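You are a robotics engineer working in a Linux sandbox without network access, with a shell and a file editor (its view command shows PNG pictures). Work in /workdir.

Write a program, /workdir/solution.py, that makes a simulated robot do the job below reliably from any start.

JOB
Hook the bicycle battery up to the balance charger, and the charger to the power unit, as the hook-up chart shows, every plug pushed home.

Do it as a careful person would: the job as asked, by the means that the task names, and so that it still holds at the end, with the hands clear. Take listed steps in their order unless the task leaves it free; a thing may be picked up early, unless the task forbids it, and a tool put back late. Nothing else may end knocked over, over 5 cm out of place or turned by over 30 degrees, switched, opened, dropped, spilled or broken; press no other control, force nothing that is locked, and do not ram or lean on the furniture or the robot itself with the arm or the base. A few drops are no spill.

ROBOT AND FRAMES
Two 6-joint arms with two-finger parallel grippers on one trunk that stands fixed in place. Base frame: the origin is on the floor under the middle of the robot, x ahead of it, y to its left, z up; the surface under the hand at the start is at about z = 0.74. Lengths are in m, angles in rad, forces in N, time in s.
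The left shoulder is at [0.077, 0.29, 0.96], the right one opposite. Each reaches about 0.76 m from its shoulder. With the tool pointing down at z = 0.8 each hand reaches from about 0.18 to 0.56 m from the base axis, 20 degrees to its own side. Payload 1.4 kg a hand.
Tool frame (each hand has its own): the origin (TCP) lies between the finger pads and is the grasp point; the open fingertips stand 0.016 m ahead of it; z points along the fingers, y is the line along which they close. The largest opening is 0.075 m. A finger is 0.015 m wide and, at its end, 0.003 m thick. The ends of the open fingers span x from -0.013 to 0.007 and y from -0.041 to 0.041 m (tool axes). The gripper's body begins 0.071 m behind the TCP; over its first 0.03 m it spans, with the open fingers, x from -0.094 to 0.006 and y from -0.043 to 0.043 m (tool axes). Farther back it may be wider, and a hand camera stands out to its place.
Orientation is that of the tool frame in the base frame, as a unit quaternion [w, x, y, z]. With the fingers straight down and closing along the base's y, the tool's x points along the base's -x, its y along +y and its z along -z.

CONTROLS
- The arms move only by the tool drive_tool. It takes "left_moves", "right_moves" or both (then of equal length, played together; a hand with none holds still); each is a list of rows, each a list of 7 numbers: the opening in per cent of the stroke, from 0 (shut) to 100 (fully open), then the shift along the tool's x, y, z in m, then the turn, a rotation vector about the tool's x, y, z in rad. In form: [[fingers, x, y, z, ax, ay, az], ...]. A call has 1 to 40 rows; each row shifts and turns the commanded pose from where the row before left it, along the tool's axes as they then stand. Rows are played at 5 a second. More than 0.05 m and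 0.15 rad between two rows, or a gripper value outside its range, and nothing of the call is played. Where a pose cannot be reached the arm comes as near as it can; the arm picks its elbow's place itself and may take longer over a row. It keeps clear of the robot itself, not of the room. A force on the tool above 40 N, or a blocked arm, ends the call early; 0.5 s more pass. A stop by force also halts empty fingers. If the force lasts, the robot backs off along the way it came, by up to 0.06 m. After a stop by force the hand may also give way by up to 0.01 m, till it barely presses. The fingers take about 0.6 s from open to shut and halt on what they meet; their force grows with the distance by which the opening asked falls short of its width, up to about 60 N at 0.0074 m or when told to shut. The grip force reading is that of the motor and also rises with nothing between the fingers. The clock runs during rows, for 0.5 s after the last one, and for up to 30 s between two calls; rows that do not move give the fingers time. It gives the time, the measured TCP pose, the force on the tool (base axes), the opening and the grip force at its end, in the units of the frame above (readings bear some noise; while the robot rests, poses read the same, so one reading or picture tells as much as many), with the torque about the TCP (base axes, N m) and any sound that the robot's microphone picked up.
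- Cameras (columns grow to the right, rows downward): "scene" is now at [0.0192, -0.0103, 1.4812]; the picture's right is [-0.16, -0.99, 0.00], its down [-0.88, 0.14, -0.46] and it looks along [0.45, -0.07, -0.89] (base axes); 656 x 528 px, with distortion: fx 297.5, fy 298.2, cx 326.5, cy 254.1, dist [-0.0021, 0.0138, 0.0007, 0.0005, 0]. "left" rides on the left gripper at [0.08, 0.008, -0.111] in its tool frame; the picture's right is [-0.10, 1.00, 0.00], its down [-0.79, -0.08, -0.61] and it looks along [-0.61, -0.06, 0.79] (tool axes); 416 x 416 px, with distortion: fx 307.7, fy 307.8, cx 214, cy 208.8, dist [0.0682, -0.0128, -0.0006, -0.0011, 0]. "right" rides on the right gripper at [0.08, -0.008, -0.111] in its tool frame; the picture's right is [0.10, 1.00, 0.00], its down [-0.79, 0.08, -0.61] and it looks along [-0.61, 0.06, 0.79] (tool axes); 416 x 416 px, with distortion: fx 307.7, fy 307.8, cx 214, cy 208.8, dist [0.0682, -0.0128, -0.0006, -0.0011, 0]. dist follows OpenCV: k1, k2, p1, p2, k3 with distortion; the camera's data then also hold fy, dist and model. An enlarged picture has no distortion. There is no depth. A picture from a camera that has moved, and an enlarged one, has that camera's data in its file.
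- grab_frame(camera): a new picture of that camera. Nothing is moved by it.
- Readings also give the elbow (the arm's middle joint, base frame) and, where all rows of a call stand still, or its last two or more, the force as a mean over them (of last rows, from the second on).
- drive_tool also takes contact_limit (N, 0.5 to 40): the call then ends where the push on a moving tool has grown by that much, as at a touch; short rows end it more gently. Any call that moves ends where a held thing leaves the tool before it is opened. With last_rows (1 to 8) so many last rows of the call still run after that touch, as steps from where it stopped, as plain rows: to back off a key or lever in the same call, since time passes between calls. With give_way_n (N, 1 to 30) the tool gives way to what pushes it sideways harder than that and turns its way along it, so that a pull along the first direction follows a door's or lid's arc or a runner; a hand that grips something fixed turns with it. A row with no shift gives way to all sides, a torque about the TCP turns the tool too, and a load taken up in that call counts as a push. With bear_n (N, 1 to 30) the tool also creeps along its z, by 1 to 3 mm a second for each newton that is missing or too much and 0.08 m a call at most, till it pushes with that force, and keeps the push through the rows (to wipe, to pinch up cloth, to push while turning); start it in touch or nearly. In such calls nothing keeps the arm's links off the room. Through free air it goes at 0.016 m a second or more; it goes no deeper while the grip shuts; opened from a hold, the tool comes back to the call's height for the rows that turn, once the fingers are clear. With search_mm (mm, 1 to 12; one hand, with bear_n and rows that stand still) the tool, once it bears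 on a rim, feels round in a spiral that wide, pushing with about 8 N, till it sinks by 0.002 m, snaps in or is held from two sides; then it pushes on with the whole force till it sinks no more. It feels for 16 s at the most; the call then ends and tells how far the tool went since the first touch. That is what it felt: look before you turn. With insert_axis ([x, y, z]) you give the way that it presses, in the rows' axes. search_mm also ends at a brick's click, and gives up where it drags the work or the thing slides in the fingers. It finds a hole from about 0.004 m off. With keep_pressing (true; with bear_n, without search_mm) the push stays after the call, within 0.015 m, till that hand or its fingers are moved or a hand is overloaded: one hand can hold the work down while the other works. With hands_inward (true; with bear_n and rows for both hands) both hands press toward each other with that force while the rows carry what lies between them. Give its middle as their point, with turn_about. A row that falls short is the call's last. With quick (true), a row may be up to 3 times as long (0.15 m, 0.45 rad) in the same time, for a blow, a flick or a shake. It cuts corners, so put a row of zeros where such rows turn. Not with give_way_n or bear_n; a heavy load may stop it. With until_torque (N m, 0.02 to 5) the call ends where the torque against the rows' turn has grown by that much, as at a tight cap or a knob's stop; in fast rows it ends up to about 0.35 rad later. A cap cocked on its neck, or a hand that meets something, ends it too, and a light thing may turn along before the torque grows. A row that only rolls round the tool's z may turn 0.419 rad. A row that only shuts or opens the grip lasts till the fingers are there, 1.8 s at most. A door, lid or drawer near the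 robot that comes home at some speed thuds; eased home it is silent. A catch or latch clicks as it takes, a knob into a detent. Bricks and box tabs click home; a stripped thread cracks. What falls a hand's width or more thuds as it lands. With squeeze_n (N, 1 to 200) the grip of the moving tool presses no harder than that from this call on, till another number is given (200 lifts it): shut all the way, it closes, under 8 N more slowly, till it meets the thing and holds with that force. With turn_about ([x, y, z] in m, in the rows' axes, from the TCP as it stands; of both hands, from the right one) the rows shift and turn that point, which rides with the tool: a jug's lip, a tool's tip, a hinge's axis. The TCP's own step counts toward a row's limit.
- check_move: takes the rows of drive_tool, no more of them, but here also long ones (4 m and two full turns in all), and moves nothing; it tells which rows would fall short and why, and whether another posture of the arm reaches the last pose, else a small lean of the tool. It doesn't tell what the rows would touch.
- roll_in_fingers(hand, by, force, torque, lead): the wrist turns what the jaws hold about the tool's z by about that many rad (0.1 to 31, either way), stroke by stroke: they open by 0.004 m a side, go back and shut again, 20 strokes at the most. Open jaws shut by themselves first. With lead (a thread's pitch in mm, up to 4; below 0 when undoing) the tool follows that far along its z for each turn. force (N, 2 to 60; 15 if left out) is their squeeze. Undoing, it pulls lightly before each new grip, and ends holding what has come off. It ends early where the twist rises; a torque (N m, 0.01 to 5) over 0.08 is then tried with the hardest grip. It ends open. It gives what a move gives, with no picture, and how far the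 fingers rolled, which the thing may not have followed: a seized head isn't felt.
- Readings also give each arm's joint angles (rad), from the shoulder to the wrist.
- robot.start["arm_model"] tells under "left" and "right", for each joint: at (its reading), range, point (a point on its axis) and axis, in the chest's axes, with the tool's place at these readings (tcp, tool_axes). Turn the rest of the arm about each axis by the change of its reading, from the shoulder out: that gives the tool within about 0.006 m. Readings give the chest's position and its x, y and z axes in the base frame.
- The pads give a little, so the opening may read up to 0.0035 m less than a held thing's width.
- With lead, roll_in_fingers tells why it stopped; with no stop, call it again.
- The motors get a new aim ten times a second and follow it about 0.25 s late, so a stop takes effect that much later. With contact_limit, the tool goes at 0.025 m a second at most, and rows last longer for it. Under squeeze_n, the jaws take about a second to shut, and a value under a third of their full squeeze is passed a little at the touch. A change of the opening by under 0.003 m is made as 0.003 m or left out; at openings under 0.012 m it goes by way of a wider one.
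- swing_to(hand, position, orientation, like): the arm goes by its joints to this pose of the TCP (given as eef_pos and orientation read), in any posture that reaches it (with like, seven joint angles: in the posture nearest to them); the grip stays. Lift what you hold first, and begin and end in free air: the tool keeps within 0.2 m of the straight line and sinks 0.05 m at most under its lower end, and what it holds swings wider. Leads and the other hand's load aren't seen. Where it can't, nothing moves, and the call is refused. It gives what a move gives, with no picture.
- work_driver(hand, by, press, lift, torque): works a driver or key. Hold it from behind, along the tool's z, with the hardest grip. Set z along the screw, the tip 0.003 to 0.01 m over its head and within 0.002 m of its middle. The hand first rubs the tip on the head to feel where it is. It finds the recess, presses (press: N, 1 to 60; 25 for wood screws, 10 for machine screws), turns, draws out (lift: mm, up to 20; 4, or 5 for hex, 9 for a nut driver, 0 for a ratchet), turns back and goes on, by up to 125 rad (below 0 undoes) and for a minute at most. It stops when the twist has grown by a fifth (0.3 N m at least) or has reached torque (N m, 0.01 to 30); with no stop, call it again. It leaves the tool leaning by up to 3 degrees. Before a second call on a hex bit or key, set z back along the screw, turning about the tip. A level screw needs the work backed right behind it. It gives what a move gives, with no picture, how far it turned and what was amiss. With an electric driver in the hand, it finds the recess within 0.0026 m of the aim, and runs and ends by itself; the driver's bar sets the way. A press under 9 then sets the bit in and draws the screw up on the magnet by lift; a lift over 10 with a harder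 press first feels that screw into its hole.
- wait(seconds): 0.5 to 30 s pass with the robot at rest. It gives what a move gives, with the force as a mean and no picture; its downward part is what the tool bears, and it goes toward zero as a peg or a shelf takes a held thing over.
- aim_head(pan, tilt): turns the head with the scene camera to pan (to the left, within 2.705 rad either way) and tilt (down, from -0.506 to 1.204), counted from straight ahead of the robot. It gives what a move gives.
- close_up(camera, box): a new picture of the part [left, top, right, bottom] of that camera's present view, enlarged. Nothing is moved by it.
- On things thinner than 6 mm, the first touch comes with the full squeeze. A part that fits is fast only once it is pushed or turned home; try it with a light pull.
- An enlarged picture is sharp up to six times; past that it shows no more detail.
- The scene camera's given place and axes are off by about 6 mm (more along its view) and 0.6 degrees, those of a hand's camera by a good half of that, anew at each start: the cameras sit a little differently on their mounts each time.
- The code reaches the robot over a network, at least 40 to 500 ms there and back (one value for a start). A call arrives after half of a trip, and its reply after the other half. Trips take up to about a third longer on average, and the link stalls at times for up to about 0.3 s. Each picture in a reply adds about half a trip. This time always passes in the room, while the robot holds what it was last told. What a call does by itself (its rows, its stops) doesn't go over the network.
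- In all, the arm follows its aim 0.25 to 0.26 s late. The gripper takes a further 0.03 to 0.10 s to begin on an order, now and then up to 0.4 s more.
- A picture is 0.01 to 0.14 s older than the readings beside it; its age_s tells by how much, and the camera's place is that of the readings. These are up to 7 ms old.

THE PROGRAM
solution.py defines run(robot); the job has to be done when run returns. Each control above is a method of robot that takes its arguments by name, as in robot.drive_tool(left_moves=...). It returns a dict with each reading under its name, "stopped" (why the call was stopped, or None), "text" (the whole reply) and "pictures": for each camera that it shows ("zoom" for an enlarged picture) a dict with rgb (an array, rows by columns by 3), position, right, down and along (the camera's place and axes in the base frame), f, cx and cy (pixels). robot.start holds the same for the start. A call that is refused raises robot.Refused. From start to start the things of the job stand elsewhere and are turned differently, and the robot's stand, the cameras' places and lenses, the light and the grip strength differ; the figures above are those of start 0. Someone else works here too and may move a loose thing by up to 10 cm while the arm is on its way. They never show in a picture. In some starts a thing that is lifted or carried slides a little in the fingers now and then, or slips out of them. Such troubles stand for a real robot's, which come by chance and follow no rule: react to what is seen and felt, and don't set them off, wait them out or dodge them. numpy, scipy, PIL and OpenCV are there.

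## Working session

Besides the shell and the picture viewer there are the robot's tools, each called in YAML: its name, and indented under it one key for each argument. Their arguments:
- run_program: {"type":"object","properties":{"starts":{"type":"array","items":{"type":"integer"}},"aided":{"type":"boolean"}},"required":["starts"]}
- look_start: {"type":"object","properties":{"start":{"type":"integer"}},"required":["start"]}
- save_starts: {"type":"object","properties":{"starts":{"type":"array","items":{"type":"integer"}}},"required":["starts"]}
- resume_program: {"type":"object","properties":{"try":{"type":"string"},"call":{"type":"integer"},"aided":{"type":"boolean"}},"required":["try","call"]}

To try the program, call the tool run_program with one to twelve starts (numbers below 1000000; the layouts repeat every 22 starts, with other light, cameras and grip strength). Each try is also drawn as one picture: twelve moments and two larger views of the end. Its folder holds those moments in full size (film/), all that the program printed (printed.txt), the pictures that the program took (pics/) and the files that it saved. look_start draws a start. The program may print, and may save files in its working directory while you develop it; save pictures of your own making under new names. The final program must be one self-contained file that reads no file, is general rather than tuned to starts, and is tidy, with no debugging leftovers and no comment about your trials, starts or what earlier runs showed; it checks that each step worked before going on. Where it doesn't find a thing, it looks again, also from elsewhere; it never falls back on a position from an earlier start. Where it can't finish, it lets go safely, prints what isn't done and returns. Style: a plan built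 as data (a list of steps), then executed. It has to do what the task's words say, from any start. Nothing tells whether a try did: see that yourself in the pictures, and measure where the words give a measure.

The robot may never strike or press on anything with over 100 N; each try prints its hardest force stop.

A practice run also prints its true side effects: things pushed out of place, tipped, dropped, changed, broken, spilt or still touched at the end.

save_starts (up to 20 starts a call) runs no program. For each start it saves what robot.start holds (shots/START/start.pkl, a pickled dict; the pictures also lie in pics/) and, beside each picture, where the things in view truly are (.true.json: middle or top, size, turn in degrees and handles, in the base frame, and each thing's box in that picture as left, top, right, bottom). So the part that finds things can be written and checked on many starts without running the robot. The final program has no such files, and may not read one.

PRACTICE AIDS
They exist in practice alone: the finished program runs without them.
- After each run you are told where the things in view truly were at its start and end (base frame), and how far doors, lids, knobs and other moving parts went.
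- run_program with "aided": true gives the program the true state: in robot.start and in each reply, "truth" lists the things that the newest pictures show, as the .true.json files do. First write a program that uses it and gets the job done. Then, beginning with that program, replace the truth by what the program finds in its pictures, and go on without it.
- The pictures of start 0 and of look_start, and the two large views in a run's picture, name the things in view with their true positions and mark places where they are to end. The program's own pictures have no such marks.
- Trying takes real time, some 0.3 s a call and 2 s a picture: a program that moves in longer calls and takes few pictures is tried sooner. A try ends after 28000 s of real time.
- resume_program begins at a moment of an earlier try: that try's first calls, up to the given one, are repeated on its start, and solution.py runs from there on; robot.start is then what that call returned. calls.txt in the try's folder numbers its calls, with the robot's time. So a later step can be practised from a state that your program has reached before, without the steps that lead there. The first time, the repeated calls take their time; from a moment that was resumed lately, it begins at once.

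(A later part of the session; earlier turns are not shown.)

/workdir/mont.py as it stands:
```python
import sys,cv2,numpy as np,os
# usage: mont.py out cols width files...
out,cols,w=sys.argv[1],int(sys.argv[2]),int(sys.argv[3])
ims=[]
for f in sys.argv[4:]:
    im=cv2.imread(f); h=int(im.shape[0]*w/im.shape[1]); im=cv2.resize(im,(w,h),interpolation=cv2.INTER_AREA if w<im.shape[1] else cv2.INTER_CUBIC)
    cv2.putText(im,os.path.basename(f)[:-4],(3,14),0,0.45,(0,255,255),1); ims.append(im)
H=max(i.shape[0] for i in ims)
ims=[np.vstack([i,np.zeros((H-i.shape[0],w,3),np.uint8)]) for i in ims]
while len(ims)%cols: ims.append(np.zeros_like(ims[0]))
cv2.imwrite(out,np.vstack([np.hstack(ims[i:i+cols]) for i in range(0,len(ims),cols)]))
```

View /workdir/v/a.png

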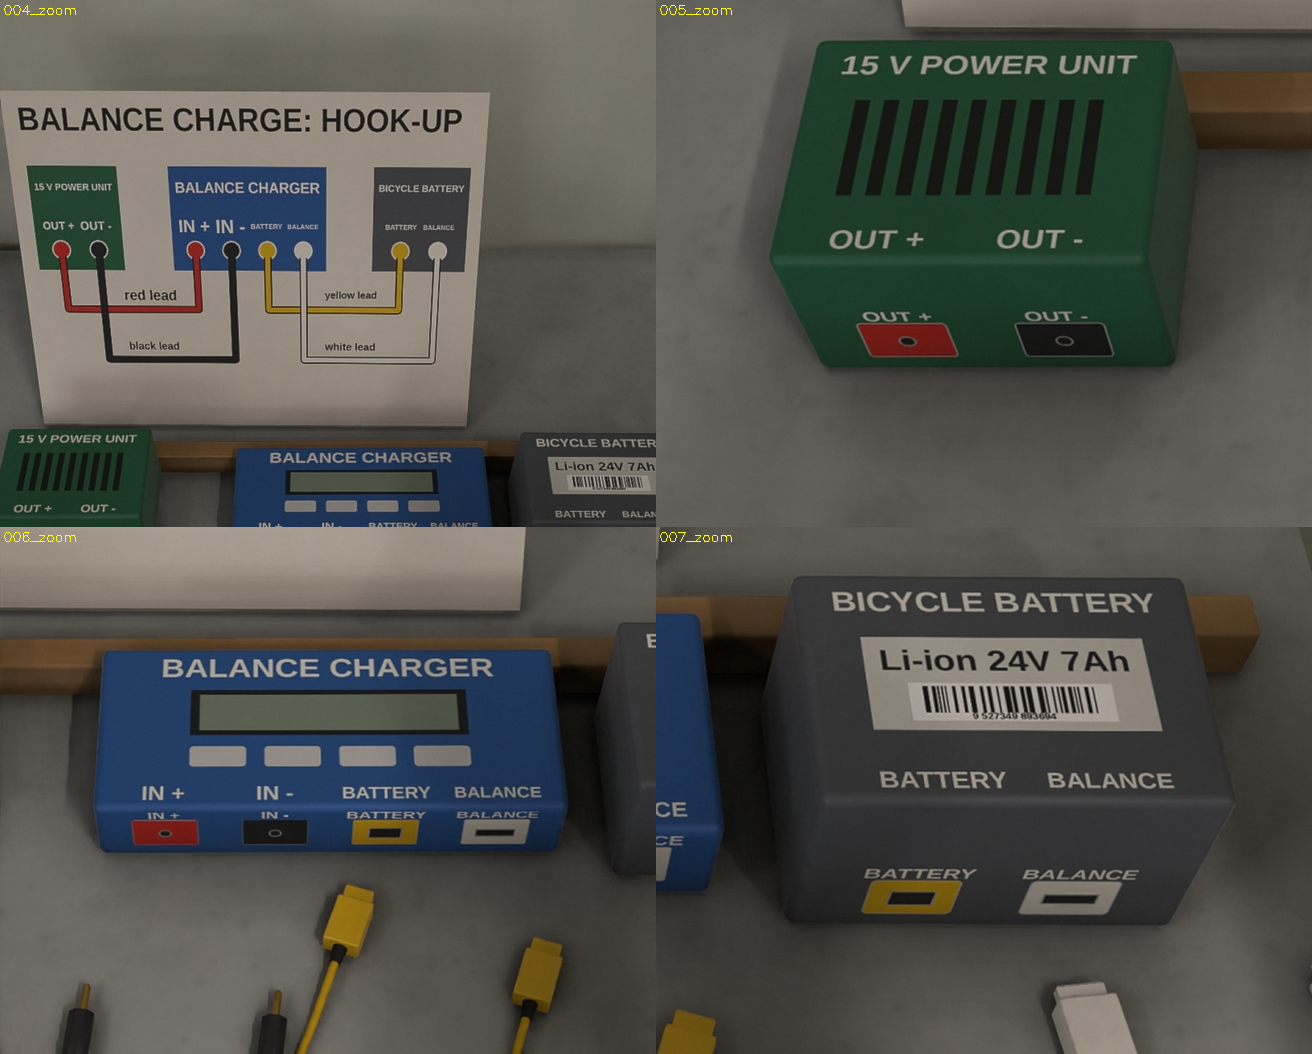

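View /workdir/v/b.png

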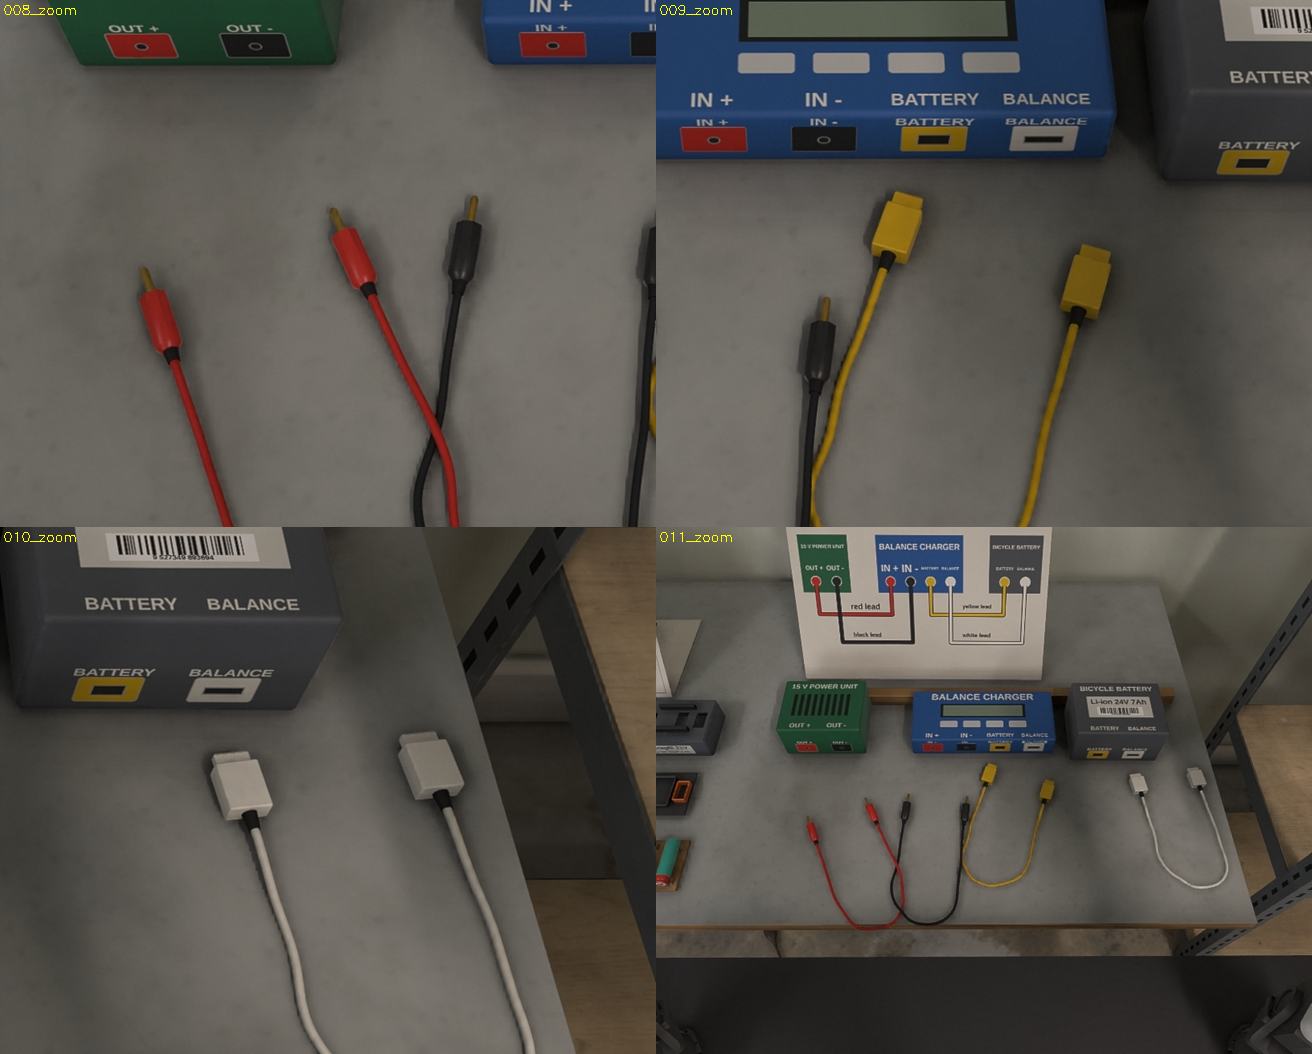

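```bash
cd /workdir; cat > kin.py <<'E'
import numpy as np
from scipy.spatial.transform import Rotation as Rot
def rv(v): return Rot.from_rotvec(v).as_matrix()
DOWN=np.diag([-1.,1,-1])
def tool_R(yaw,tilt): return rv([0,0,yaw])@rv([0,-tilt,0])@DOWN
class Kin:
    def __init__(s,m,chest=(0,0,.96)):
        s.at=np.array(m['at']);s.rng=np.array(m['range']);s.pt=np.array(m['point'])+chest;s.ax=np.array(m['axis']);s.tcp=np.array(m['tcp'])+chest;s.R=np.array(m['tool_axes']).T
    def fk(s,q):
        R=np.eye(3);t=np.zeros(3);A=[];P=[]
        for i in range(7):
            a=R@s.ax[i];p=R@s.pt[i]+t;A.append(a);P.append(p)
            Q=rv(a*(q[i]-s.at[i]));R=Q@R;t=Q@(t-p)+p
        p=R@s.tcp+t
        A=np.array(A);P=np.array(P)
        return p,R@s.R,np.vstack([np.cross(A,p-P).T,A.T]),P
    def ik(s,p,R,q=None):
        q=s.at.copy() if q is None else np.array(q,float)
        for i in range(80):
            a,B,J,_=s.fk(q);e=np.r_[p-a,.3*Rot.from_matrix(R@B.T).as_rotvec()];J=J*np.array([1,1,1,.3,.3,.3])[:,None]
            if np.linalg.norm(e)<1e-5:break
            d=J.T@np.linalg.solve(J@J.T+1e-4*np.eye(6),e);d*=min(1,.3/max(abs(d).max(),1e-9));q=np.clip(q+d,*s.rng.T)
        return q,np.linalg.norm(e)
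if __name__=='__main__':
    import pickle
    np.set_printoptions(precision=3,suppress=True,linewidth=200)
    d=pickle.load(open('shots/0/start.pkl','rb'))
    k=Kin(d['arm_model']['left'])
    print(k.fk([-0.661, 0.072, 0.0, 1.761, 1.3, 1.583, -0.656])[:2])
    for tilt in (0,15,25,35):
        print('tilt',tilt)
        for y in np.arange(-.2,.45,.05):
            print('%5.2f'%y,' '.join(('%4.2f'%q[3] if e<1e-3 else '  - ') for q,e in [k.ik(np.array([x,y,.755]),tool_R(0,np.radians(tilt))) for x in np.arange(.26,.62,.03)]))
E
python3 kin.py
```

```text
(array([0.246, 0.481, 0.978]), array([[-1.   , -0.005, -0.001],
       [-0.005,  1.   ,  0.015],
       [ 0.001,  0.015, -1.   ]]))
tilt 0
-0.20   -    -    -    -    -    -    -    -    -    -    -    - 
-0.15 0.84 0.60   -    -    -    -    -    -    -    -    -    - 
-0.10 1.27 1.13 0.95 0.71   -    -    -    -    -    -    -    - 
-0.05 1.56 1.44 1.30 1.14 0.93 0.59   -    -    -    -    -    - 
-0.00 1.79 1.68 1.56 1.41 1.24 1.03 0.73   -    -    -    -    - 
 0.05 1.99 1.88 1.75 1.62 1.46 1.28 1.06 0.75   -    -    -    - 
 0.10 2.15 2.04 1.91 1.78 1.63 1.46 1.26 1.02 0.66   -    -    - 
 0.15 2.29 2.17 2.04 1.90 1.75 1.59 1.40 1.19 0.90 0.24   -    - 
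 0.20 2.39 2.26 2.13 1.99 1.84 1.68 1.50 1.29 1.04 0.66   -    - 
 0.25 2.45 2.32 2.19 2.05 1.90 1.73 1.56 1.35 1.11 0.78   -    - 
 0.30 2.47 2.34 2.21 2.06 1.91 1.75 1.57 1.37 1.14 0.81   -    - 
 0.35 2.45 2.32 2.19 2.05 1.90 1.73 1.56 1.35 1.11 0.78   -    - 
 0.40 2.39 2.26 2.13 1.99 1.84 1.68 1.50 1.29 1.04 0.66   -    - 
tilt 15
-0.20 0.48   -    -    -    -    -    -    -    -    -    -    - 
-0.15 1.13 1.02 0.86 0.64   -    -    -    -    -    -    -    - 
-0.10 1.48 1.39 1.28 1.15 0.98 0.74   -    -    -    -    -    - 
-0.05 1.75 1.67 1.57 1.46 1.32 1.16 0.96 0.65   -    -    -    - 
-0.00 1.99 1.90 1.81 1.70 1.57 1.43 1.26 1.06 0.78   -    -    - 
 0.05 2.19 2.10 2.00 1.89 1.77 1.63 1.48 1.30 1.09 0.80   -    - 
 0.10 2.36 2.27 2.17 2.05 1.93 1.79 1.65 1.48 1.29 1.05 0.72   - 
 0.15 2.51 2.41 2.30 2.18 2.06 1.92 1.77 1.61 1.43 1.21 0.94 0.45
 0.20 2.63 2.52 2.40 2.28 2.15 2.01 1.86 1.70 1.52 1.32 1.07 0.72
 0.25 2.71 2.59 2.46 2.34 2.20 2.06 1.91 1.75 1.58 1.38 1.14 0.83
 0.30 2.73 2.61 2.49 2.36 2.22 2.08 1.93 1.77 1.60 1.40 1.17 0.86
 0.35 2.71 2.59 2.46 2.34 2.20 2.06 1.91 1.75 1.58 1.38 1.14 0.83
 0.40 2.63 2.52 2.40 2.28 2.15 2.01 1.86 1.70 1.52 1.32 1.07 0.72
tilt 25
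-0.20 0.77 0.62 0.24   -    -    -    -    -    -    -    -    - 
-0.15 1.26 1.18 1.08 0.95 0.77 0.43   -    -    -    -    -    - 
-0.10 1.59 1.52 1.44 1.34 1.22 1.07 0.87 0.55   -    -    -    - 
-0.05 1.86 1.79 1.72 1.62 1.52 1.39 1.24 1.06 0.81   -    -    - 
-0.00 2.09 2.03 1.95 1.86 1.75 1.63 1.50 1.34 1.16 0.92 0.52   - 
 0.05 2.30 2.23 2.15 2.05 1.95 1.83 1.70 1.55 1.39 1.19 0.94 0.52
 0.10 2.49 2.41 2.32 2.22 2.11 1.99 1.86 1.71 1.56 1.38 1.16 0.88
 0.15 2.65 2.56 2.46 2.35 2.24 2.11 1.98 1.84 1.68 1.51 1.31 1.07
 0.20 2.78 2.68 2.57 2.45 2.33 2.21 2.07 1.93 1.77 1.60 1.41 1.18
 0.25 2.87 2.76 2.64 2.52 2.39 2.26 2.12 1.98 1.82 1.65 1.47 1.25
 0.30 2.90 2.79 2.67 2.54 2.41 2.28 2.14 2.00 1.84 1.67 1.48 1.27
 0.35 2.87 2.76 2.64 2.52 2.39 2.26 2.12 1.98 1.82 1.65 1.47 1.25
 0.40 2.78 2.68 2.57 2.45 2.33 2.21 2.07 1.93 1.77 1.60 1.41 1.18
tilt 35
-0.20 0.92 0.85 0.73 0.54   -    -    -    -    -    -    -    - 
-0.15 1.36 1.31 1.24 1.15 1.03 0.88 0.65   -    -    -    -    - 
-0.10 1.68 1.63 1.57 1.49 1.40 1.29 1.15 0.98 0.73   -    -    - 
-0.05 1.95 1.90 1.84 1.76 1.68 1.58 1.46 1.32 1.15 0.94 0.61   - 
-0.00 2.18 2.13 2.07 1.99 1.91 1.81 1.69 1.56 1.42 1.24 1.03 0.73
 0.05 2.40 2.34 2.27 2.19 2.10 2.00 1.88 1.76 1.62 1.46 1.28 1.05
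 0.10 2.59 2.53 2.45 2.36 2.27 2.16 2.04 1.91 1.78 1.62 1.45 1.25
 0.15 2.77 2.69 2.61 2.51 2.40 2.29 2.17 2.04 1.90 1.74 1.58 1.39
 0.20 2.92 2.83 2.73 2.62 2.50 2.38 2.26 2.12 1.98 1.83 1.67 1.48
 0.25 3.03 2.92 2.81 2.69 2.57 2.44 2.31 2.18 2.03 1.88 1.72 1.54
 0.30   -  2.96 2.84 2.72 2.59 2.46 2.33 2.19 2.05 1.90 1.74 1.56
 0.35 3.03 2.92 2.81 2.69 2.57 2.44 2.31 2.18 2.03 1.88 1.72 1.54
 0.40 2.92 2.83 2.73 2.62 2.50 2.38 2.26 2.12 1.98 1.83 1.67 1.48
```

```bash
cd /workdir; cat > solution.py <<'E'
import numpy as np, pickle
from scipy.spatial.transform import Rotation as Rot
np.set_printoptions(precision=2,suppress=True,linewidth=200)
def rv(v): return Rot.from_rotvec(v).as_matrix()
DOWN=np.diag([-1.,1,-1])
def tool_R(yaw,tilt): return rv([0,0,np.radians(yaw)])@rv([0,-np.radians(tilt),0])@DOWN
def pose(r,h):
    q=r[h+'_orientation']
    return np.array(r[h+'_eef_pos']),Rot.from_quat(list(q[1:])+[q[0]]).as_matrix()
def rows(p0,R0,p1,R1,n,g=100):
    v=Rot.from_matrix(R0.T@R1).as_rotvec()/n
    out=[];R=R0
    for i in range(n):
        out.append([g]+list(R.T@(p1-p0)/n)+list(v)); R=R@rv(v)
    return [[float(v) for v in r] for r in out]
def run(robot):
    S={'r':robot.start}
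    cmd={h:pose(robot.start,h) for h in ('left','right')}
    def go(h,p,R,n=10,g=100,**k):
        p=np.array(p,float)
        r=robot.drive_tool(**{h+'_moves':rows(*cmd[h],p,R,n,g)},**k); cmd[h]=(p,R); S['r']=r
        a,B=pose(r,h)
        print(h,r['time_s'],'cmd',p*1e3,'meas',a*1e3,'err',(a-p)*1e3,np.degrees(Rot.from_matrix(B@R.T).as_rotvec()),'F',r[h+'_ft_force'],r[h+'_finger_gap'],r['stopped'])
    R=tool_R(0,25)
    h='left'
    p=np.array([.44,.22,.82])
    go(h,p,R,12,40); robot.grab_frame(camera=h)
    for i in range(3): go(h,p,R,1,40)
    for ax in range(3):
        for s in [1]*6+[-1]*8+[1]*2:
            p=p+np.eye(3)[ax]*.002*s
            go(h,p,R,1,40)
    go(h,[.46,.25,.77],R,8,16); robot.grab_frame(camera=h); robot.close_up(camera=h,box=[130,110,290,270])
    go(h,[.44,.2,.82],R,8,0); robot.grab_frame(camera=h); robot.close_up(camera=h,box=[130,110,290,270])
    go(h,[.40,.144,.79],tool_R(26,25),8,40); robot.grab_frame(camera=h); robot.close_up(camera=h,box=[130,110,290,270])
    go(h,[.44,.03,.82],R,8,40); robot.grab_frame(camera=h)
    go(h,[.46,.05,.775],R,8,16); robot.grab_frame(camera=h); robot.grab_frame(camera='scene')
    go(h,[.46,.05,.775],tool_R(0,35),8,16); robot.grab_frame(camera=h)
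    go(h,[.46,.05,.775],tool_R(0,10),8,16); robot.grab_frame(camera=h)
E
```

```text
(no output)
```

run_program:
  starts: [0]
  aided: true

```text
start 0: the program ran to its end; ended at 58 s after 71 calls; force stops 0; side effects: none; picture: runs/004_start0/film.png
truly, at the start (base frame, m): red lead middle [0.287, 0.139, 0.744]; red plug middle [0.371, 0.229, 0.746], turned -66.0 degrees; red plug middle [0.402, 0.144, 0.746], turned -64.0 degrees; black lead middle [0.295, 0.053, 0.745]; black plug middle [0.406, 0.089, 0.746], turned -96.0 degrees; black plug middle [0.403, -0.002, 0.746], turned -97.0 degrees; yellow lead middle [0.347, -0.05, 0.743]; yellow plug middle [0.464, -0.04, 0.746], turned -109.0 degrees; yellow plug middle [0.434, -0.129, 0.746], turned -109.0 degrees; white lead middle [0.345, -0.331, 0.743]; white plug middle [0.447, -0.272, 0.746], turned -83.0 degrees; white plug middle [0.457, -0.365, 0.746], turned -83.0 degrees; green power unit middle [0.555, 0.225, 0.775], turned -90.0 degrees; blue balance charger middle [0.555, -0.03, 0.761], turned -90.0 degrees; grey bicycle battery middle [0.54, -0.241, 0.78], turned -91.0 degrees; teal cell middle [0.315, 0.423, 0.755], turned -90.0 degrees
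truly, at the end (base frame, m): red lead middle [0.287, 0.139, 0.744]; red plug middle [0.371, 0.229, 0.746], turned -66.0 degrees; red plug middle [0.402, 0.144, 0.746], turned -64.0 degrees; black lead middle [0.295, 0.053, 0.745]; black plug middle [0.406, 0.089, 0.746], turned -96.0 degrees; black plug middle [0.403, -0.002, 0.746], turned -97.0 degrees; yellow lead middle [0.347, -0.05, 0.743]; yellow plug middle [0.464, -0.04, 0.746], turned -109.0 degrees; yellow plug middle [0.434, -0.129, 0.746], turned -109.0 degrees; white lead middle [0.345, -0.331, 0.743]; white plug middle [0.447, -0.272, 0.746], turned -83.0 degrees; white plug middle [0.457, -0.365, 0.746], turned -83.0 degrees; blue balance charger middle [0.555, -0.03, 0.761], turned -90.0 degrees; green power unit middle [0.555, 0.225, 0.775], turned -90.0 degrees; hook-up chart middle [0.758, 0.071, 0.873], turned -91.0 degrees; grey bicycle battery middle [0.54, -0.241, 0.78], turned -91.0 degrees
19.7] err [-4.9 -0.5 -8.3] [-0.14  1.1   0.09] F [-0.5, -0.7, -3.6] 0.0304 None
left 33.4 cmd [440. 220. 830.] meas [435.4 219.5 822.6] err [-4.6 -0.5 -7.4] [-0.14  0.99  0.09] F [-0.2, -0.4, -1.7] 0.0304 None
left 34.1 cmd [440. 220. 832.] meas [435.  219.2 823. ] err [-5.  -0.8 -9. ] [-0.25  1.23  0.06] F [0.4, 0.0, -2.4] 0.0304 None
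left 34.9 cmd [440. 220. 830.] meas [435.1 219.5 823. ] err [-4.9 -0.5 -7. ] [-0.14  1.1   0.09] F [1.1, 0.2, -1.6] 0.0304 None
left 35.6 cmd [440. 220. 828.] meas [435.1 219.4 822.9] err [-4.9 -0.6 -5.1] [-0.14  1.1   0.09] F [0.6, 0.2, 0.1] 0.0304 None
left 36.4 cmd [440. 220. 826.] meas [435.2 219.5 823. ] err [-4.8 -0.5 -3. ] [-0.14  1.1   0.09] F [1.3, -0.1, -0.9] 0.0304 None
left 37.2 cmd [440. 220. 824.] meas [435.7 219.3 823. ] err [-4.3 -0.7 -1. ] [-0.14  0.99  0.09] F [-0.1, -0.1, 0.1] 0.0304 None
left 37.9 cmd [440. 220. 822.] meas [437.3 219.7 823.4] err [-2.7 -0.3  1.4] [-0.27  0.76  0.17] F [0.1, -0.3, 0.6] 0.0304 None
left 38.7 cmd [440. 220. 820.] meas [439.4 219.3 823.8] err [-0.6 -0.7  3.8] [-0.41  0.18  0.26] F [2.3, 0.6, 0.6] 0.0304 None
left 39.5 cmd [440. 220. 818.] meas [441.  218.8 824.1] err [ 1.  -1.2  6.1] [-0.5  -0.18  0.12] F [0.7, 0.2, 1.5] 0.0304 None
left 40.2 cmd [440. 220. 816.] meas [441.2 219.  821.6] err [ 1.2 -1.   5.6] [-0.5  -0.18  0.12] F [-0.4, -0.1, 1.6] 0.0304 None
left 41.0 cmd [440. 220. 818.] meas [440.8 218.6 821.9] err [ 0.8 -1.4  3.9] [-0.5  -0.18  0.12] F [1.0, 0.4, -0.3] 0.0304 None
left 41.7 cmd [440. 220. 820.] meas [440.9 218.9 821.8] err [ 0.9 -1.1  1.8] [-0.5  -0.18  0.12] F [0.4, 0.4, -0.4] 0.0304 None
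left 43.9 cmd [460. 250. 770.] meas [455.3 250.8 772.2] err [-4.7  0.8  2.2] [0.6  0.76 0.48] F [-3.1, -0.3, 1.1] 0.0125 None
left 46.2 cmd [440. 200. 820.] meas [436.  202.2 811.9] err [-4.   2.2 -8.1] [-0.04  1.23 -0.36] F [-0.1, 0.3, -2.2] 0.0 None
left 48.7 cmd [400. 144. 790.] meas [399.6 145.1 792.4] err [-0.4  1.1  2.4] [-0.55 -0.01 -0.09] F [-1.5, 1.2, -0.2] 0.03 None
left 51.0 cmd [440.  30. 820.] meas [441.6  33.2 824.2] err [1.6 3.2 4.2] [-0.31 -0.77  0.87] F [-1.1, 0.9, -0.4] 0.03 None
left 53.3 cmd [460.  50. 775.] meas [461.6  50.1 783.3] err [1.6 0.1 8.3] [ 0.01 -0.77  0.47] F [0.5, -1.2, 0.7] 0.0121 None
left 55.6 cmd [460.  50. 775.] meas [458.   53.6 767.4] err [-2.   3.6 -7.6] [0.33 1.28 0.1 ] F [3.9, -2.4, -1.6] 0.0121 None
left 57.9 cmd [460.  50. 775.] meas [461.4  49.6 779.5] err [ 1.4 -0.4  4.5] [ 0.1  -1.25  0.12] F [-5.0, 2.5, 0.6] 0.0121 None
```

```bash
cd /workdir; cut -d' ' -f2- runs/004_start0/printed.txt | sed 's/0.030. None//' | head -44; python3 mont.py v/a.png 4 416 runs/004_start0/pics/0{02,5[0-9],6[0-9],7[0-9]}_{left,zoom}.png 2>&1 | tail -1; python3 mont.py v/a.png 4 416 $(ls runs/004_start0/pics/*_{left,zoom}.png | sort | tail -n +2)
```

```text
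2.9 cmd [440. 220. 820.] meas [440.6 217.6 825.5] err [ 0.6 -2.4  5.5] [-0.61 -0.29  0.1 ] F [1.2, -0.6, 1.6] 
3.8 cmd [440. 220. 820.] meas [440.6 217.6 825.4] err [ 0.6 -2.4  5.4] [-0.63 -0.18  0.21] F [-0.2, -1.1, 1.4] 
4.5 cmd [440. 220. 820.] meas [440.5 217.7 825.4] err [ 0.5 -2.3  5.4] [-0.63 -0.18  0.21] F [0.5, -0.6, 2.0] 
5.3 cmd [440. 220. 820.] meas [440.5 217.7 825.3] err [ 0.5 -2.3  5.3] [-0.63 -0.18  0.21] F [-0.9, -0.8, 0.9] 
6.1 cmd [442. 220. 820.] meas [439.6 217.8 822.8] err [-2.4 -2.2  2.8] [-0.5   0.04  0.12] F [-3.3, 0.0, -0.5] 
6.8 cmd [444. 220. 820.] meas [439.4 218.  821.4] err [-4.6 -2.   1.4] [-0.5   0.4   0.12] F [-3.6, 0.7, 0.9] 
7.6 cmd [446. 220. 820.] meas [442.6 217.2 822.2] err [-3.4 -2.8  2.2] [-0.5   0.04  0.12] F [-2.5, 0.0, 0.3] 
8.3 cmd [448. 220. 820.] meas [444.5 216.8 821.5] err [-3.5 -3.2  1.5] [-0.5   0.04  0.12] F [-3.0, 0.6, 0.3] 
9.1 cmd [450. 220. 820.] meas [447.7 217.3 822. ] err [-2.3 -2.7  2. ] [-0.52 -0.18  0.24] F [-4.0, -0.6, 0.2] 
9.9 cmd [452. 220. 820.] meas [449.6 216.7 821.9] err [-2.4 -3.3  1.9] [-0.52 -0.29  0.24] F [-2.7, -0.3, 0.8] 
10.6 cmd [450. 220. 820.] meas [449.9 218.2 822. ] err [-0.1 -1.8  2. ] [-0.52 -0.29  0.24] F [-1.6, -0.2, 0.9] 
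11.4 cmd [448. 220. 820.] meas [449.9 218.3 822. ] err [ 1.9 -1.7  2. ] [-0.52 -0.29  0.24] F [-0.4, -0.7, -0.2] 
12.1 cmd [446. 220. 820.] meas [448.4 216.8 821.7] err [ 2.4 -3.2  1.7] [-0.5  -0.18  0.12] F [4.3, -0.8, -0.5] 
12.9 cmd [444. 220. 820.] meas [445.3 218.9 819.2] err [ 1.3 -1.1 -0.8] [-0.41  0.29  0.26] F [2.2, -0.8, -0.4] 
13.6 cmd [442. 220. 820.] meas [441.2 219.1 816.5] err [-0.8 -0.9 -3.5] [-0.25  0.87  0.06] F [3.3, -1.5, -0.4] 
14.4 cmd [440. 220. 820.] meas [438.7 219.3 815.9] err [-1.3 -0.7 -4.1] [-0.14  1.1   0.09] F [2.6, -0.8, -0.5] 
15.2 cmd [438. 220. 820.] meas [435.5 219.8 815.2] err [-2.5 -0.2 -4.8] [-0.14  1.35  0.09] F [2.8, -0.5, -0.5] 
15.9 cmd [436. 220. 820.] meas [433.1 220.4 815.9] err [-2.9  0.4 -4.1] [-0.14  1.35  0.09] F [3.2, -0.6, -0.9] 
16.7 cmd [438. 220. 820.] meas [433.1 220.1 815.8] err [-4.9  0.1 -4.2] [-0.14  1.35  0.09] F [1.1, -0.4, -0.9] 
17.4 cmd [440. 220. 820.] meas [433.3 220.5 815.8] err [-6.7  0.5 -4.2] [-0.14  1.35  0.09] F [-0.7, 1.0, -0.9] 
18.2 cmd [440. 222. 820.] meas [433.8 221.7 815.7] err [-6.2 -0.3 -4.3] [-0.05  1.35  0.22] F [-0.9, -0.1, -0.2] 
18.9 cmd [440. 224. 820.] meas [434.  222.7 816. ] err [-6.  -1.3 -4. ] [-0.05  1.35  0.22] F [-1.3, 0.1, -1.3] 
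19.7 cmd [440. 226. 820.] meas [434.3 224.9 815.9] err [-5.7 -1.1 -4.1] [-0.05  1.35  0.22] F [0.0, -0.2, -0.1] 
20.5 cmd [440. 228. 820.] meas [435.1 227.4 816. ] err [-4.9 -0.6 -4. ] [0.06 1.35 0.25] F [0.5, -0.3, -0.3] 
21.2 cmd [440. 230. 820.] meas [435.9 229.9 816. ] err [-4.1 -0.1 -4. ] [0.26 1.21 0.41] F [0.6, -0.4, -0.4] 
22.0 cmd [440. 232. 820.] meas [436.2 232.7 815.9] err [-3.8  0.7 -4.1] [0.37 1.21 0.44] F [1.7, -1.3, -0.3] 
22.7 cmd [440. 230. 820.] meas [436.1 232.3 815.9] err [-3.9  2.3 -4.1] [0.37 1.21 0.44] F [1.1, -1.1, -2.0] 
23.5 cmd [440. 228. 820.] meas [435.8 230.8 816.1] err [-4.2  2.8 -3.9] [0.4  1.23 0.32] F [1.3, 0.2, -0.3] 
24.3 cmd [440. 226. 820.] meas [435.8 230.3 816. ] err [-4.2  4.3 -4. ] [0.4  1.23 0.32] F [-0.3, 1.5, -0.1] 
25.0 cmd [440. 224. 820.] meas [435.6 227.9 816.3] err [-4.4  3.9 -3.7] [0.31 1.23 0.19] F [-0.1, 0.5, -1.8] 
25.8 cmd [440. 222. 820.] meas [435.  224.1 815.9] err [-5.   2.1 -4.1] [0.11 1.21 0.02] F [0.2, 0.6, -0.2] 
26.5 cmd [440. 220. 820.] meas [434.9 222.5 816.5] err [-5.1  2.5 -3.5] [0.  1.1 0. ] F [-0.4, -0.6, -1.1] 
27.3 cmd [440. 218. 820.] meas [434.4 220.5 816.2] err [-5.6  2.5 -3.8] [-0.11  1.1  -0.02] F [-0.7, 0.2, -0.9] 
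28.1 cmd [440. 216. 820.] meas [435.  218.3 817. ] err [-5.   2.3 -3. ] [-0.34  0.99 -0.07] F [-1.2, -0.1, -0.6] 
28.8 cmd [440. 218. 820.] meas [435.2 218.8 817.1] err [-4.8  0.8 -2.9] [-0.22  0.99 -0.05] F [-1.2, 0.5, -1.0] 
29.6 cmd [440. 220. 820.] meas [435.6 219.4 817. ] err [-4.4 -0.6 -3. ] [-0.25  0.99  0.06] F [-0.5, 0.3, -1.1] 
30.3 cmd [440. 220. 822.] meas [435.6 219.3 817.1] err [-4.4 -0.7 -4.9] [-0.25  0.87  0.06] F [0.5, -0.2, -1.5] 
31.1 cmd [440. 220. 824.] meas [435.5 219.3 817.5] err [-4.5 -0.7 -6.5] [-0.14  0.99  0.09] F [0.3, 0.7, -1.3] 
31.9 cmd [440. 220. 826.] meas [435.2 219.5 818.2] err [-4.8 -0.5 -7.8] [-0.14  1.1   0.09] F [0.6, 0.0, -1.3] 
32.6 cmd [440. 220. 828.] meas [435.1 219.5 819.7] err [-4.9 -0.5 -8.3] [-0.14  1.1   0.09] F [-0.5, -0.7, -3.6] 
33.4 cmd [440. 220. 830.] meas [435.4 219.5 822.6] err [-4.6 -0.5 -7.4] [-0.14  0.99  0.09] F [-0.2, -0.4, -1.7] 
34.1 cmd [440. 220. 832.] meas [435.  219.2 823. ] err [-5.  -0.8 -9. ] [-0.25  1.23  0.06] F [0.4, 0.0, -2.4] 
34.9 cmd [440. 220. 830.] meas [435.1 219.5 823. ] err [-4.9 -0.5 -7. ] [-0.14  1.1   0.09] F [1.1, 0.2, -1.6] 
35.6 cmd [440. 220. 828.] meas [435.1 219.4 822.9] err [-4.9 -0.6 -5.1] [-0.14  1.1   0.09] F [0.6, 0.2, 0.1] 
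AttributeError: 'NoneType' object has no attribute 'shape'
```

View /workdir/v/a.png

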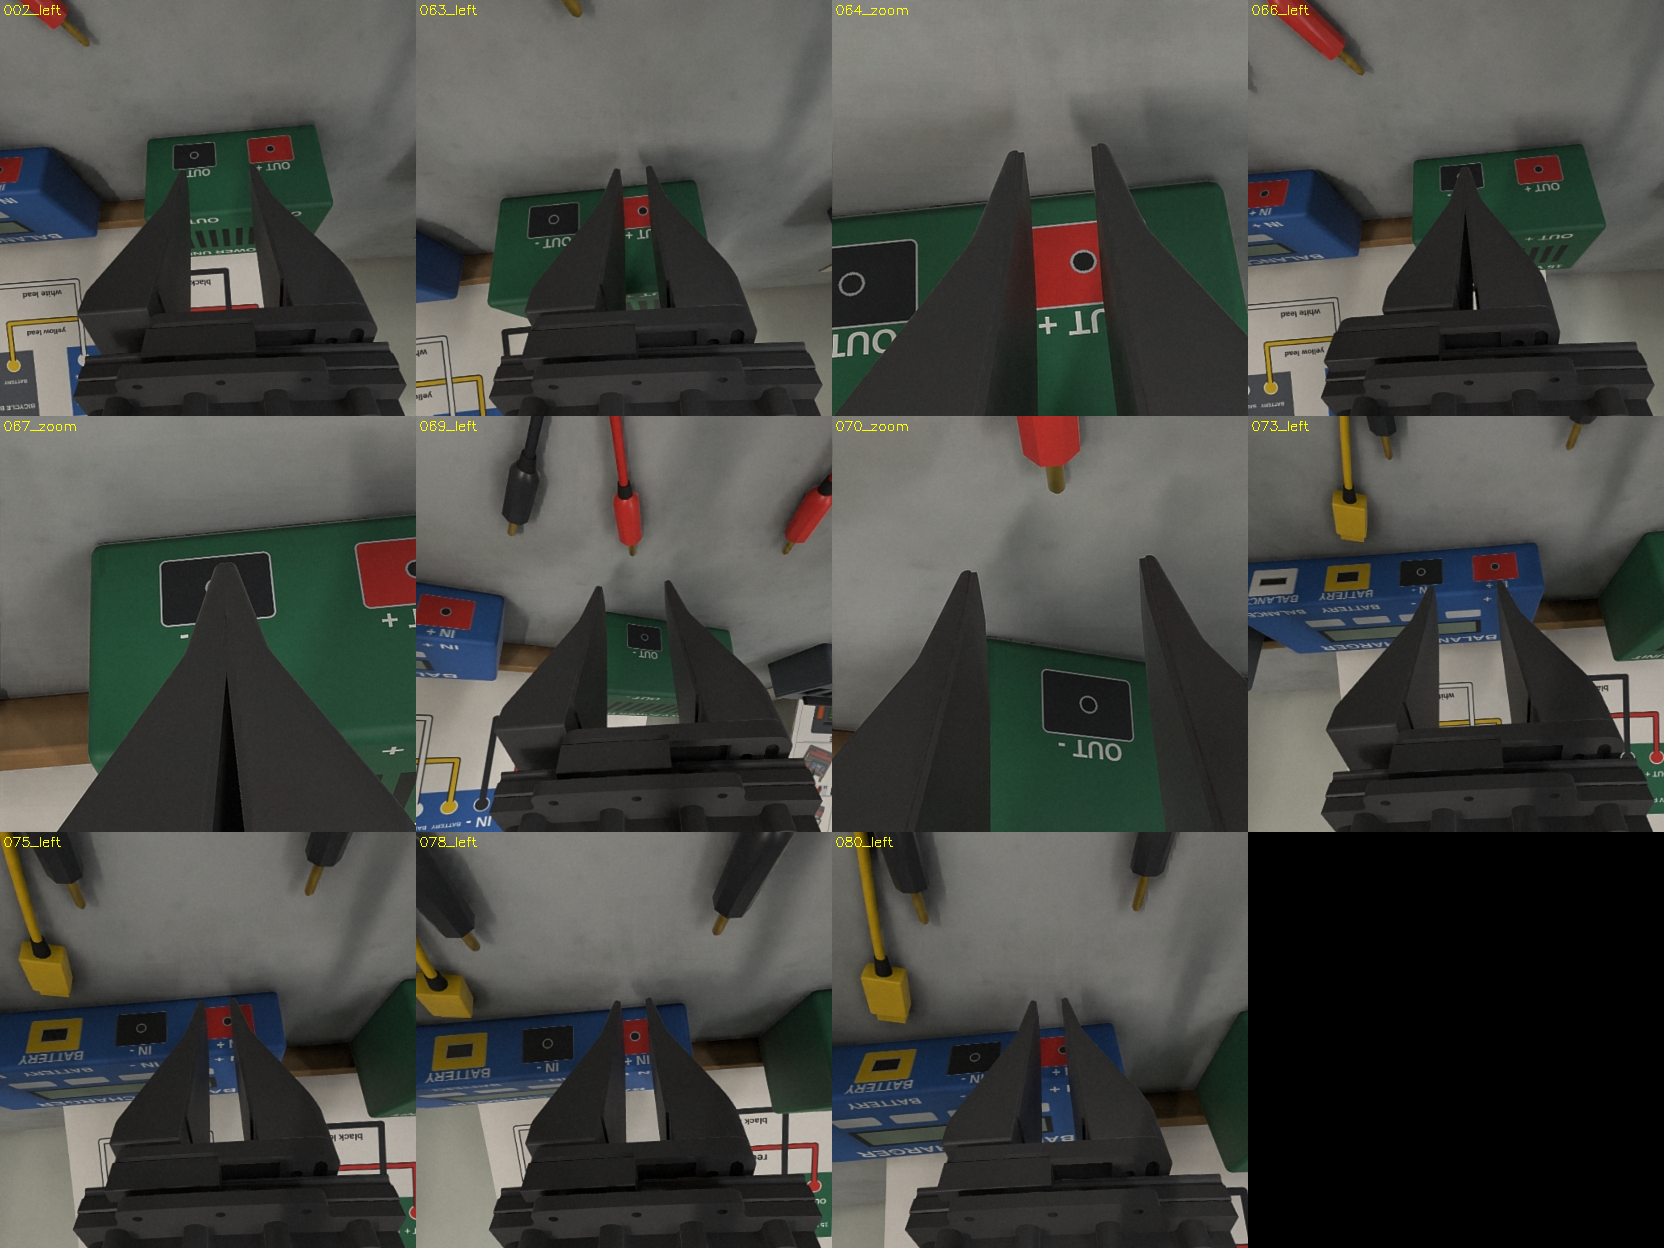

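```bash
cd /workdir; cat > cam.py <<'E'
import json,cv2,numpy as np
from scipy.spatial.transform import Rotation as Rot
def rv(v): return Rot.from_rotvec(v).as_matrix()
def loadpic(f):
    p=json.load(open(f[:-4]+'.json')); p={k:(np.array(v) if isinstance(v,list) else v) for k,v in p.items()}
    p['rgb']=cv2.imread(f)[:,:,::-1].copy(); return p
def camT(p):
    T=np.eye(4);T[:3,:3]=Rot.from_matrix(np.array([p['right'],p['down'],p['along']]).T).as_matrix();T[:3,3]=p['position'];return T
def proj(p,X,T=None):
    T=camT(p) if T is None else T
    c=(np.asarray(X)-T[:3,3])@T[:3,:3];x=c[...,0]/c[...,2];y=c[...,1]/c[...,2]
    if 'dist' in p:
        k1,k2,p1,p2,_=p['dist'];r=x*x+y*y;g=1+k1*r+k2*r*r
        x,y=x*g+2*p1*x*y+p2*(r+2*x*x),y*g+p1*(r+2*y*y)+2*p2*x*y
    return np.stack([p['cx']+p['f']*x,p['cy']+p.get('fy',p['f'])*y],-1)
def rect(p,o,a,b,na,nb,T=None):
    X=np.array(o)+np.arange(na)[None,:,None]*np.array(a)+np.arange(nb)[:,None,None]*np.array(b)
    uv=proj(p,X,T).astype(np.float32); return cv2.remap(p['rgb'],uv[...,0],uv[...,1],cv2.INTER_CUBIC)
E
cat runs/004_start0/pics/064_zoom.json; echo; cat runs/004_start0/pics/063_left.json; echo
python3 - <<'E'
from cam import *
out=[]
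for f,c,W in [('005',(.505,.225),.13),('006',(.505,-.03),.23),('007',(.49,-.241),.14)]:
    p=loadpic(f'runs/003_start0/pics/{f}_zoom.png')
    im=rect(p,[c[0],c[1]+.14,.83],[0,-.0002,0],[0,0,-.0002],1400,500)[100 if f=='006' else 0:].copy()
    out.append(im)
im=np.vstack(out)
cv2.imwrite('v/a.png',im[:,:,::-1])
E
```

```text
{"position": [0.3366, 0.2565, 0.8404], "right": [0.0812, 0.9954, 0.0506], "down": [0.4654, -0.0828, 0.8812], "along": [0.8814, -0.048, -0.4699], "f": 803.8, "cx": 218.1, "cy": 256.3, "age_s": 0.026}
{"position": [0.3366, 0.2565, 0.8403], "right": [0.0813, 0.9954, 0.0505], "down": [0.4654, -0.0827, 0.8812], "along": [0.8814, -0.0481, -0.47], "f": 307.7, "cx": 214.0, "cy": 208.8, "fy": 307.8, "dist": [0.0682, -0.0128, -0.0006, -0.0011, 0], "model": "radial", "age_s": 0.036}
```

View /workdir/v/a.png

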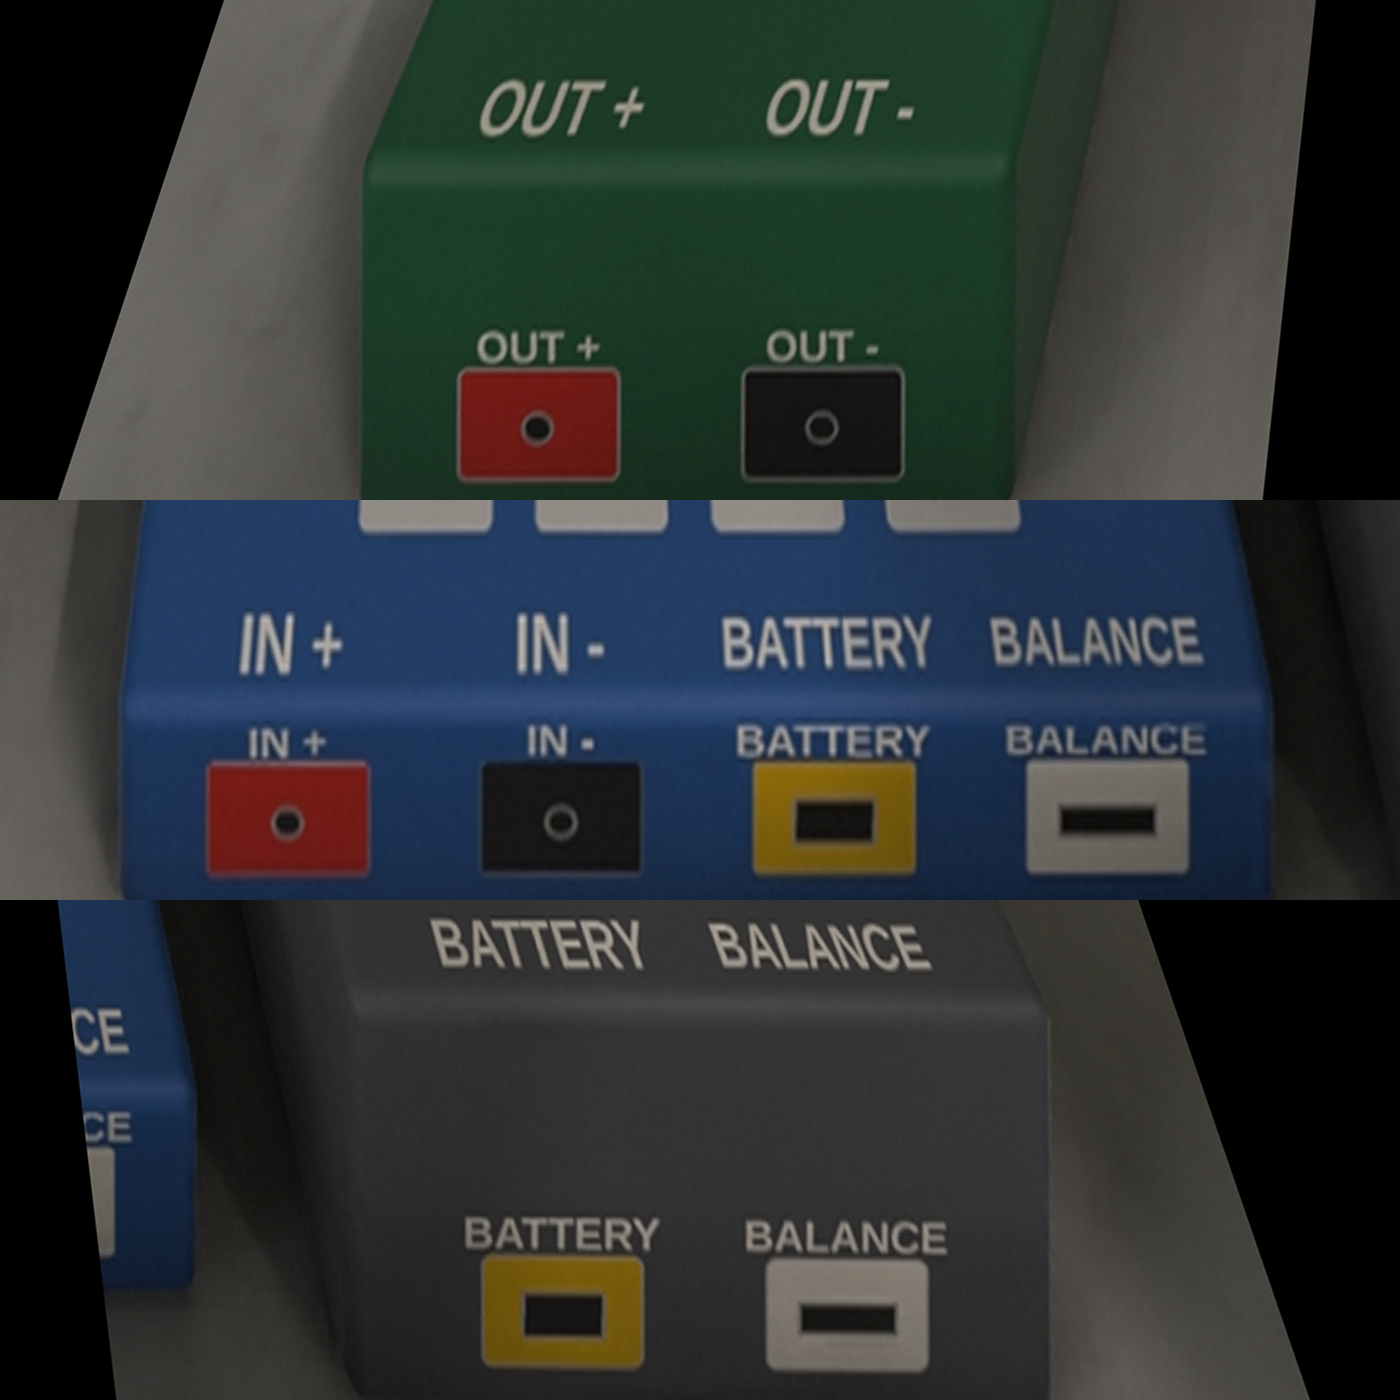

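```bash
cd /workdir; cat > exp_head.py <<'E'
import numpy as np, pickle
from scipy.spatial.transform import Rotation as Rot
np.set_printoptions(precision=2,suppress=True,linewidth=200)
def rv(v): return Rot.from_rotvec(v).as_matrix()
DOWN=np.diag([-1.,1,-1])
def tool_R(yaw,tilt): return rv([0,0,np.radians(yaw)])@rv([0,-np.radians(tilt),0])@DOWN
def pose(r,h):
    q=r[h+'_orientation']
    return np.array(r[h+'_eef_pos']),Rot.from_quat(list(q[1:])+[q[0]]).as_matrix()
def rows(p0,R0,p1,R1,n,g=100):
    v=Rot.from_matrix(R0.T@R1).as_rotvec()/n
    out=[];R=R0
    for i in range(n):
        out.append([g]+list(R.T@(p1-p0)/n)+list(v)); R=R@rv(v)
    return [[float(v) for v in r] for r in out]
E
sed -n '/^class Kin/,/^if __name__/p' kin.py | head -n -1 >> exp_head.py
cat >> exp_head.py <<'E'
class X:
    def __init__(s,robot):
        s.robot=robot;s.r=robot.start;s.cmd={h:pose(s.r,h) for h in ('left','right')};s.log=[]
        s.kin={h:Kin(robot.start['arm_model'][h]) for h in s.cmd}
        s.log.append(('start',{k:v for k,v in s.r.items() if k!='pictures'}))
    def go(s,h,p,R,n=10,g=100,tag='',**k):
        p=np.array(p,float)
        r=s.robot.drive_tool(**{h+'_moves':rows(*s.cmd[h],p,R,n,g)},**k); s.cmd[h]=(p,R); s.r=r
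        s.log.append(('go',h,p,R,r,tag))
        if r['stopped']: print(r['stopped'])
    def pic(s,c,box=None,tag=''):
        r=s.robot.grab_frame(camera=c) if box is None else s.robot.close_up(camera=c,box=[int(b) for b in box])
        p=list(r['pictures'].values())[0]
        s.log.append(('pic',c,p,s.r,r.get('truth'),tag)); return p
    def save(s): pickle.dump(s.log,open('log.pkl','wb'))
E
cp exp_head.py solution.py; cat >> solution.py <<'E'
def run(robot):
    x=X(robot);h='left';R=tool_R(0,30);p=np.array([.44,.2,.82]);k=x.kin[h]
    x.go(h,p,R,12,0)
    q0,_=k.ik(p,R)
    for j in (0,1,3,4,5,6):
        q=q0.copy()
        st=.004 if j<4 else .008
        for s in [1]*8+[-1]*16+[1]*8:
            q[j]+=s*st
            x.go(h,*k.fk(q)[:2],1,0,tag=f'j{j}')
    x.go(h,[.46,.0,.82],R,10,0)
    x.go(h,[.48,.0,.775],R,10,0)
    x.go('right',[.42,-.17,.9],tool_R(65,40),14,100)
    x.go('right',[.44,-.14,.81],tool_R(65,40),8,100)
    x.pic('right');x.pic('left');x.pic('scene')
    for xx in list(np.arange(.488,.532,.004))+list(np.arange(.524,.47,-.008)):
        x.go(h,[xx,0,.775],R,1,0,tag='push'); x.pic('left')
        print(xx,x.r['left_eef_pos'],x.r['left_ft_force'],x.r['left_torque'])
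    x.save()
E
```

```text
(no output)
```

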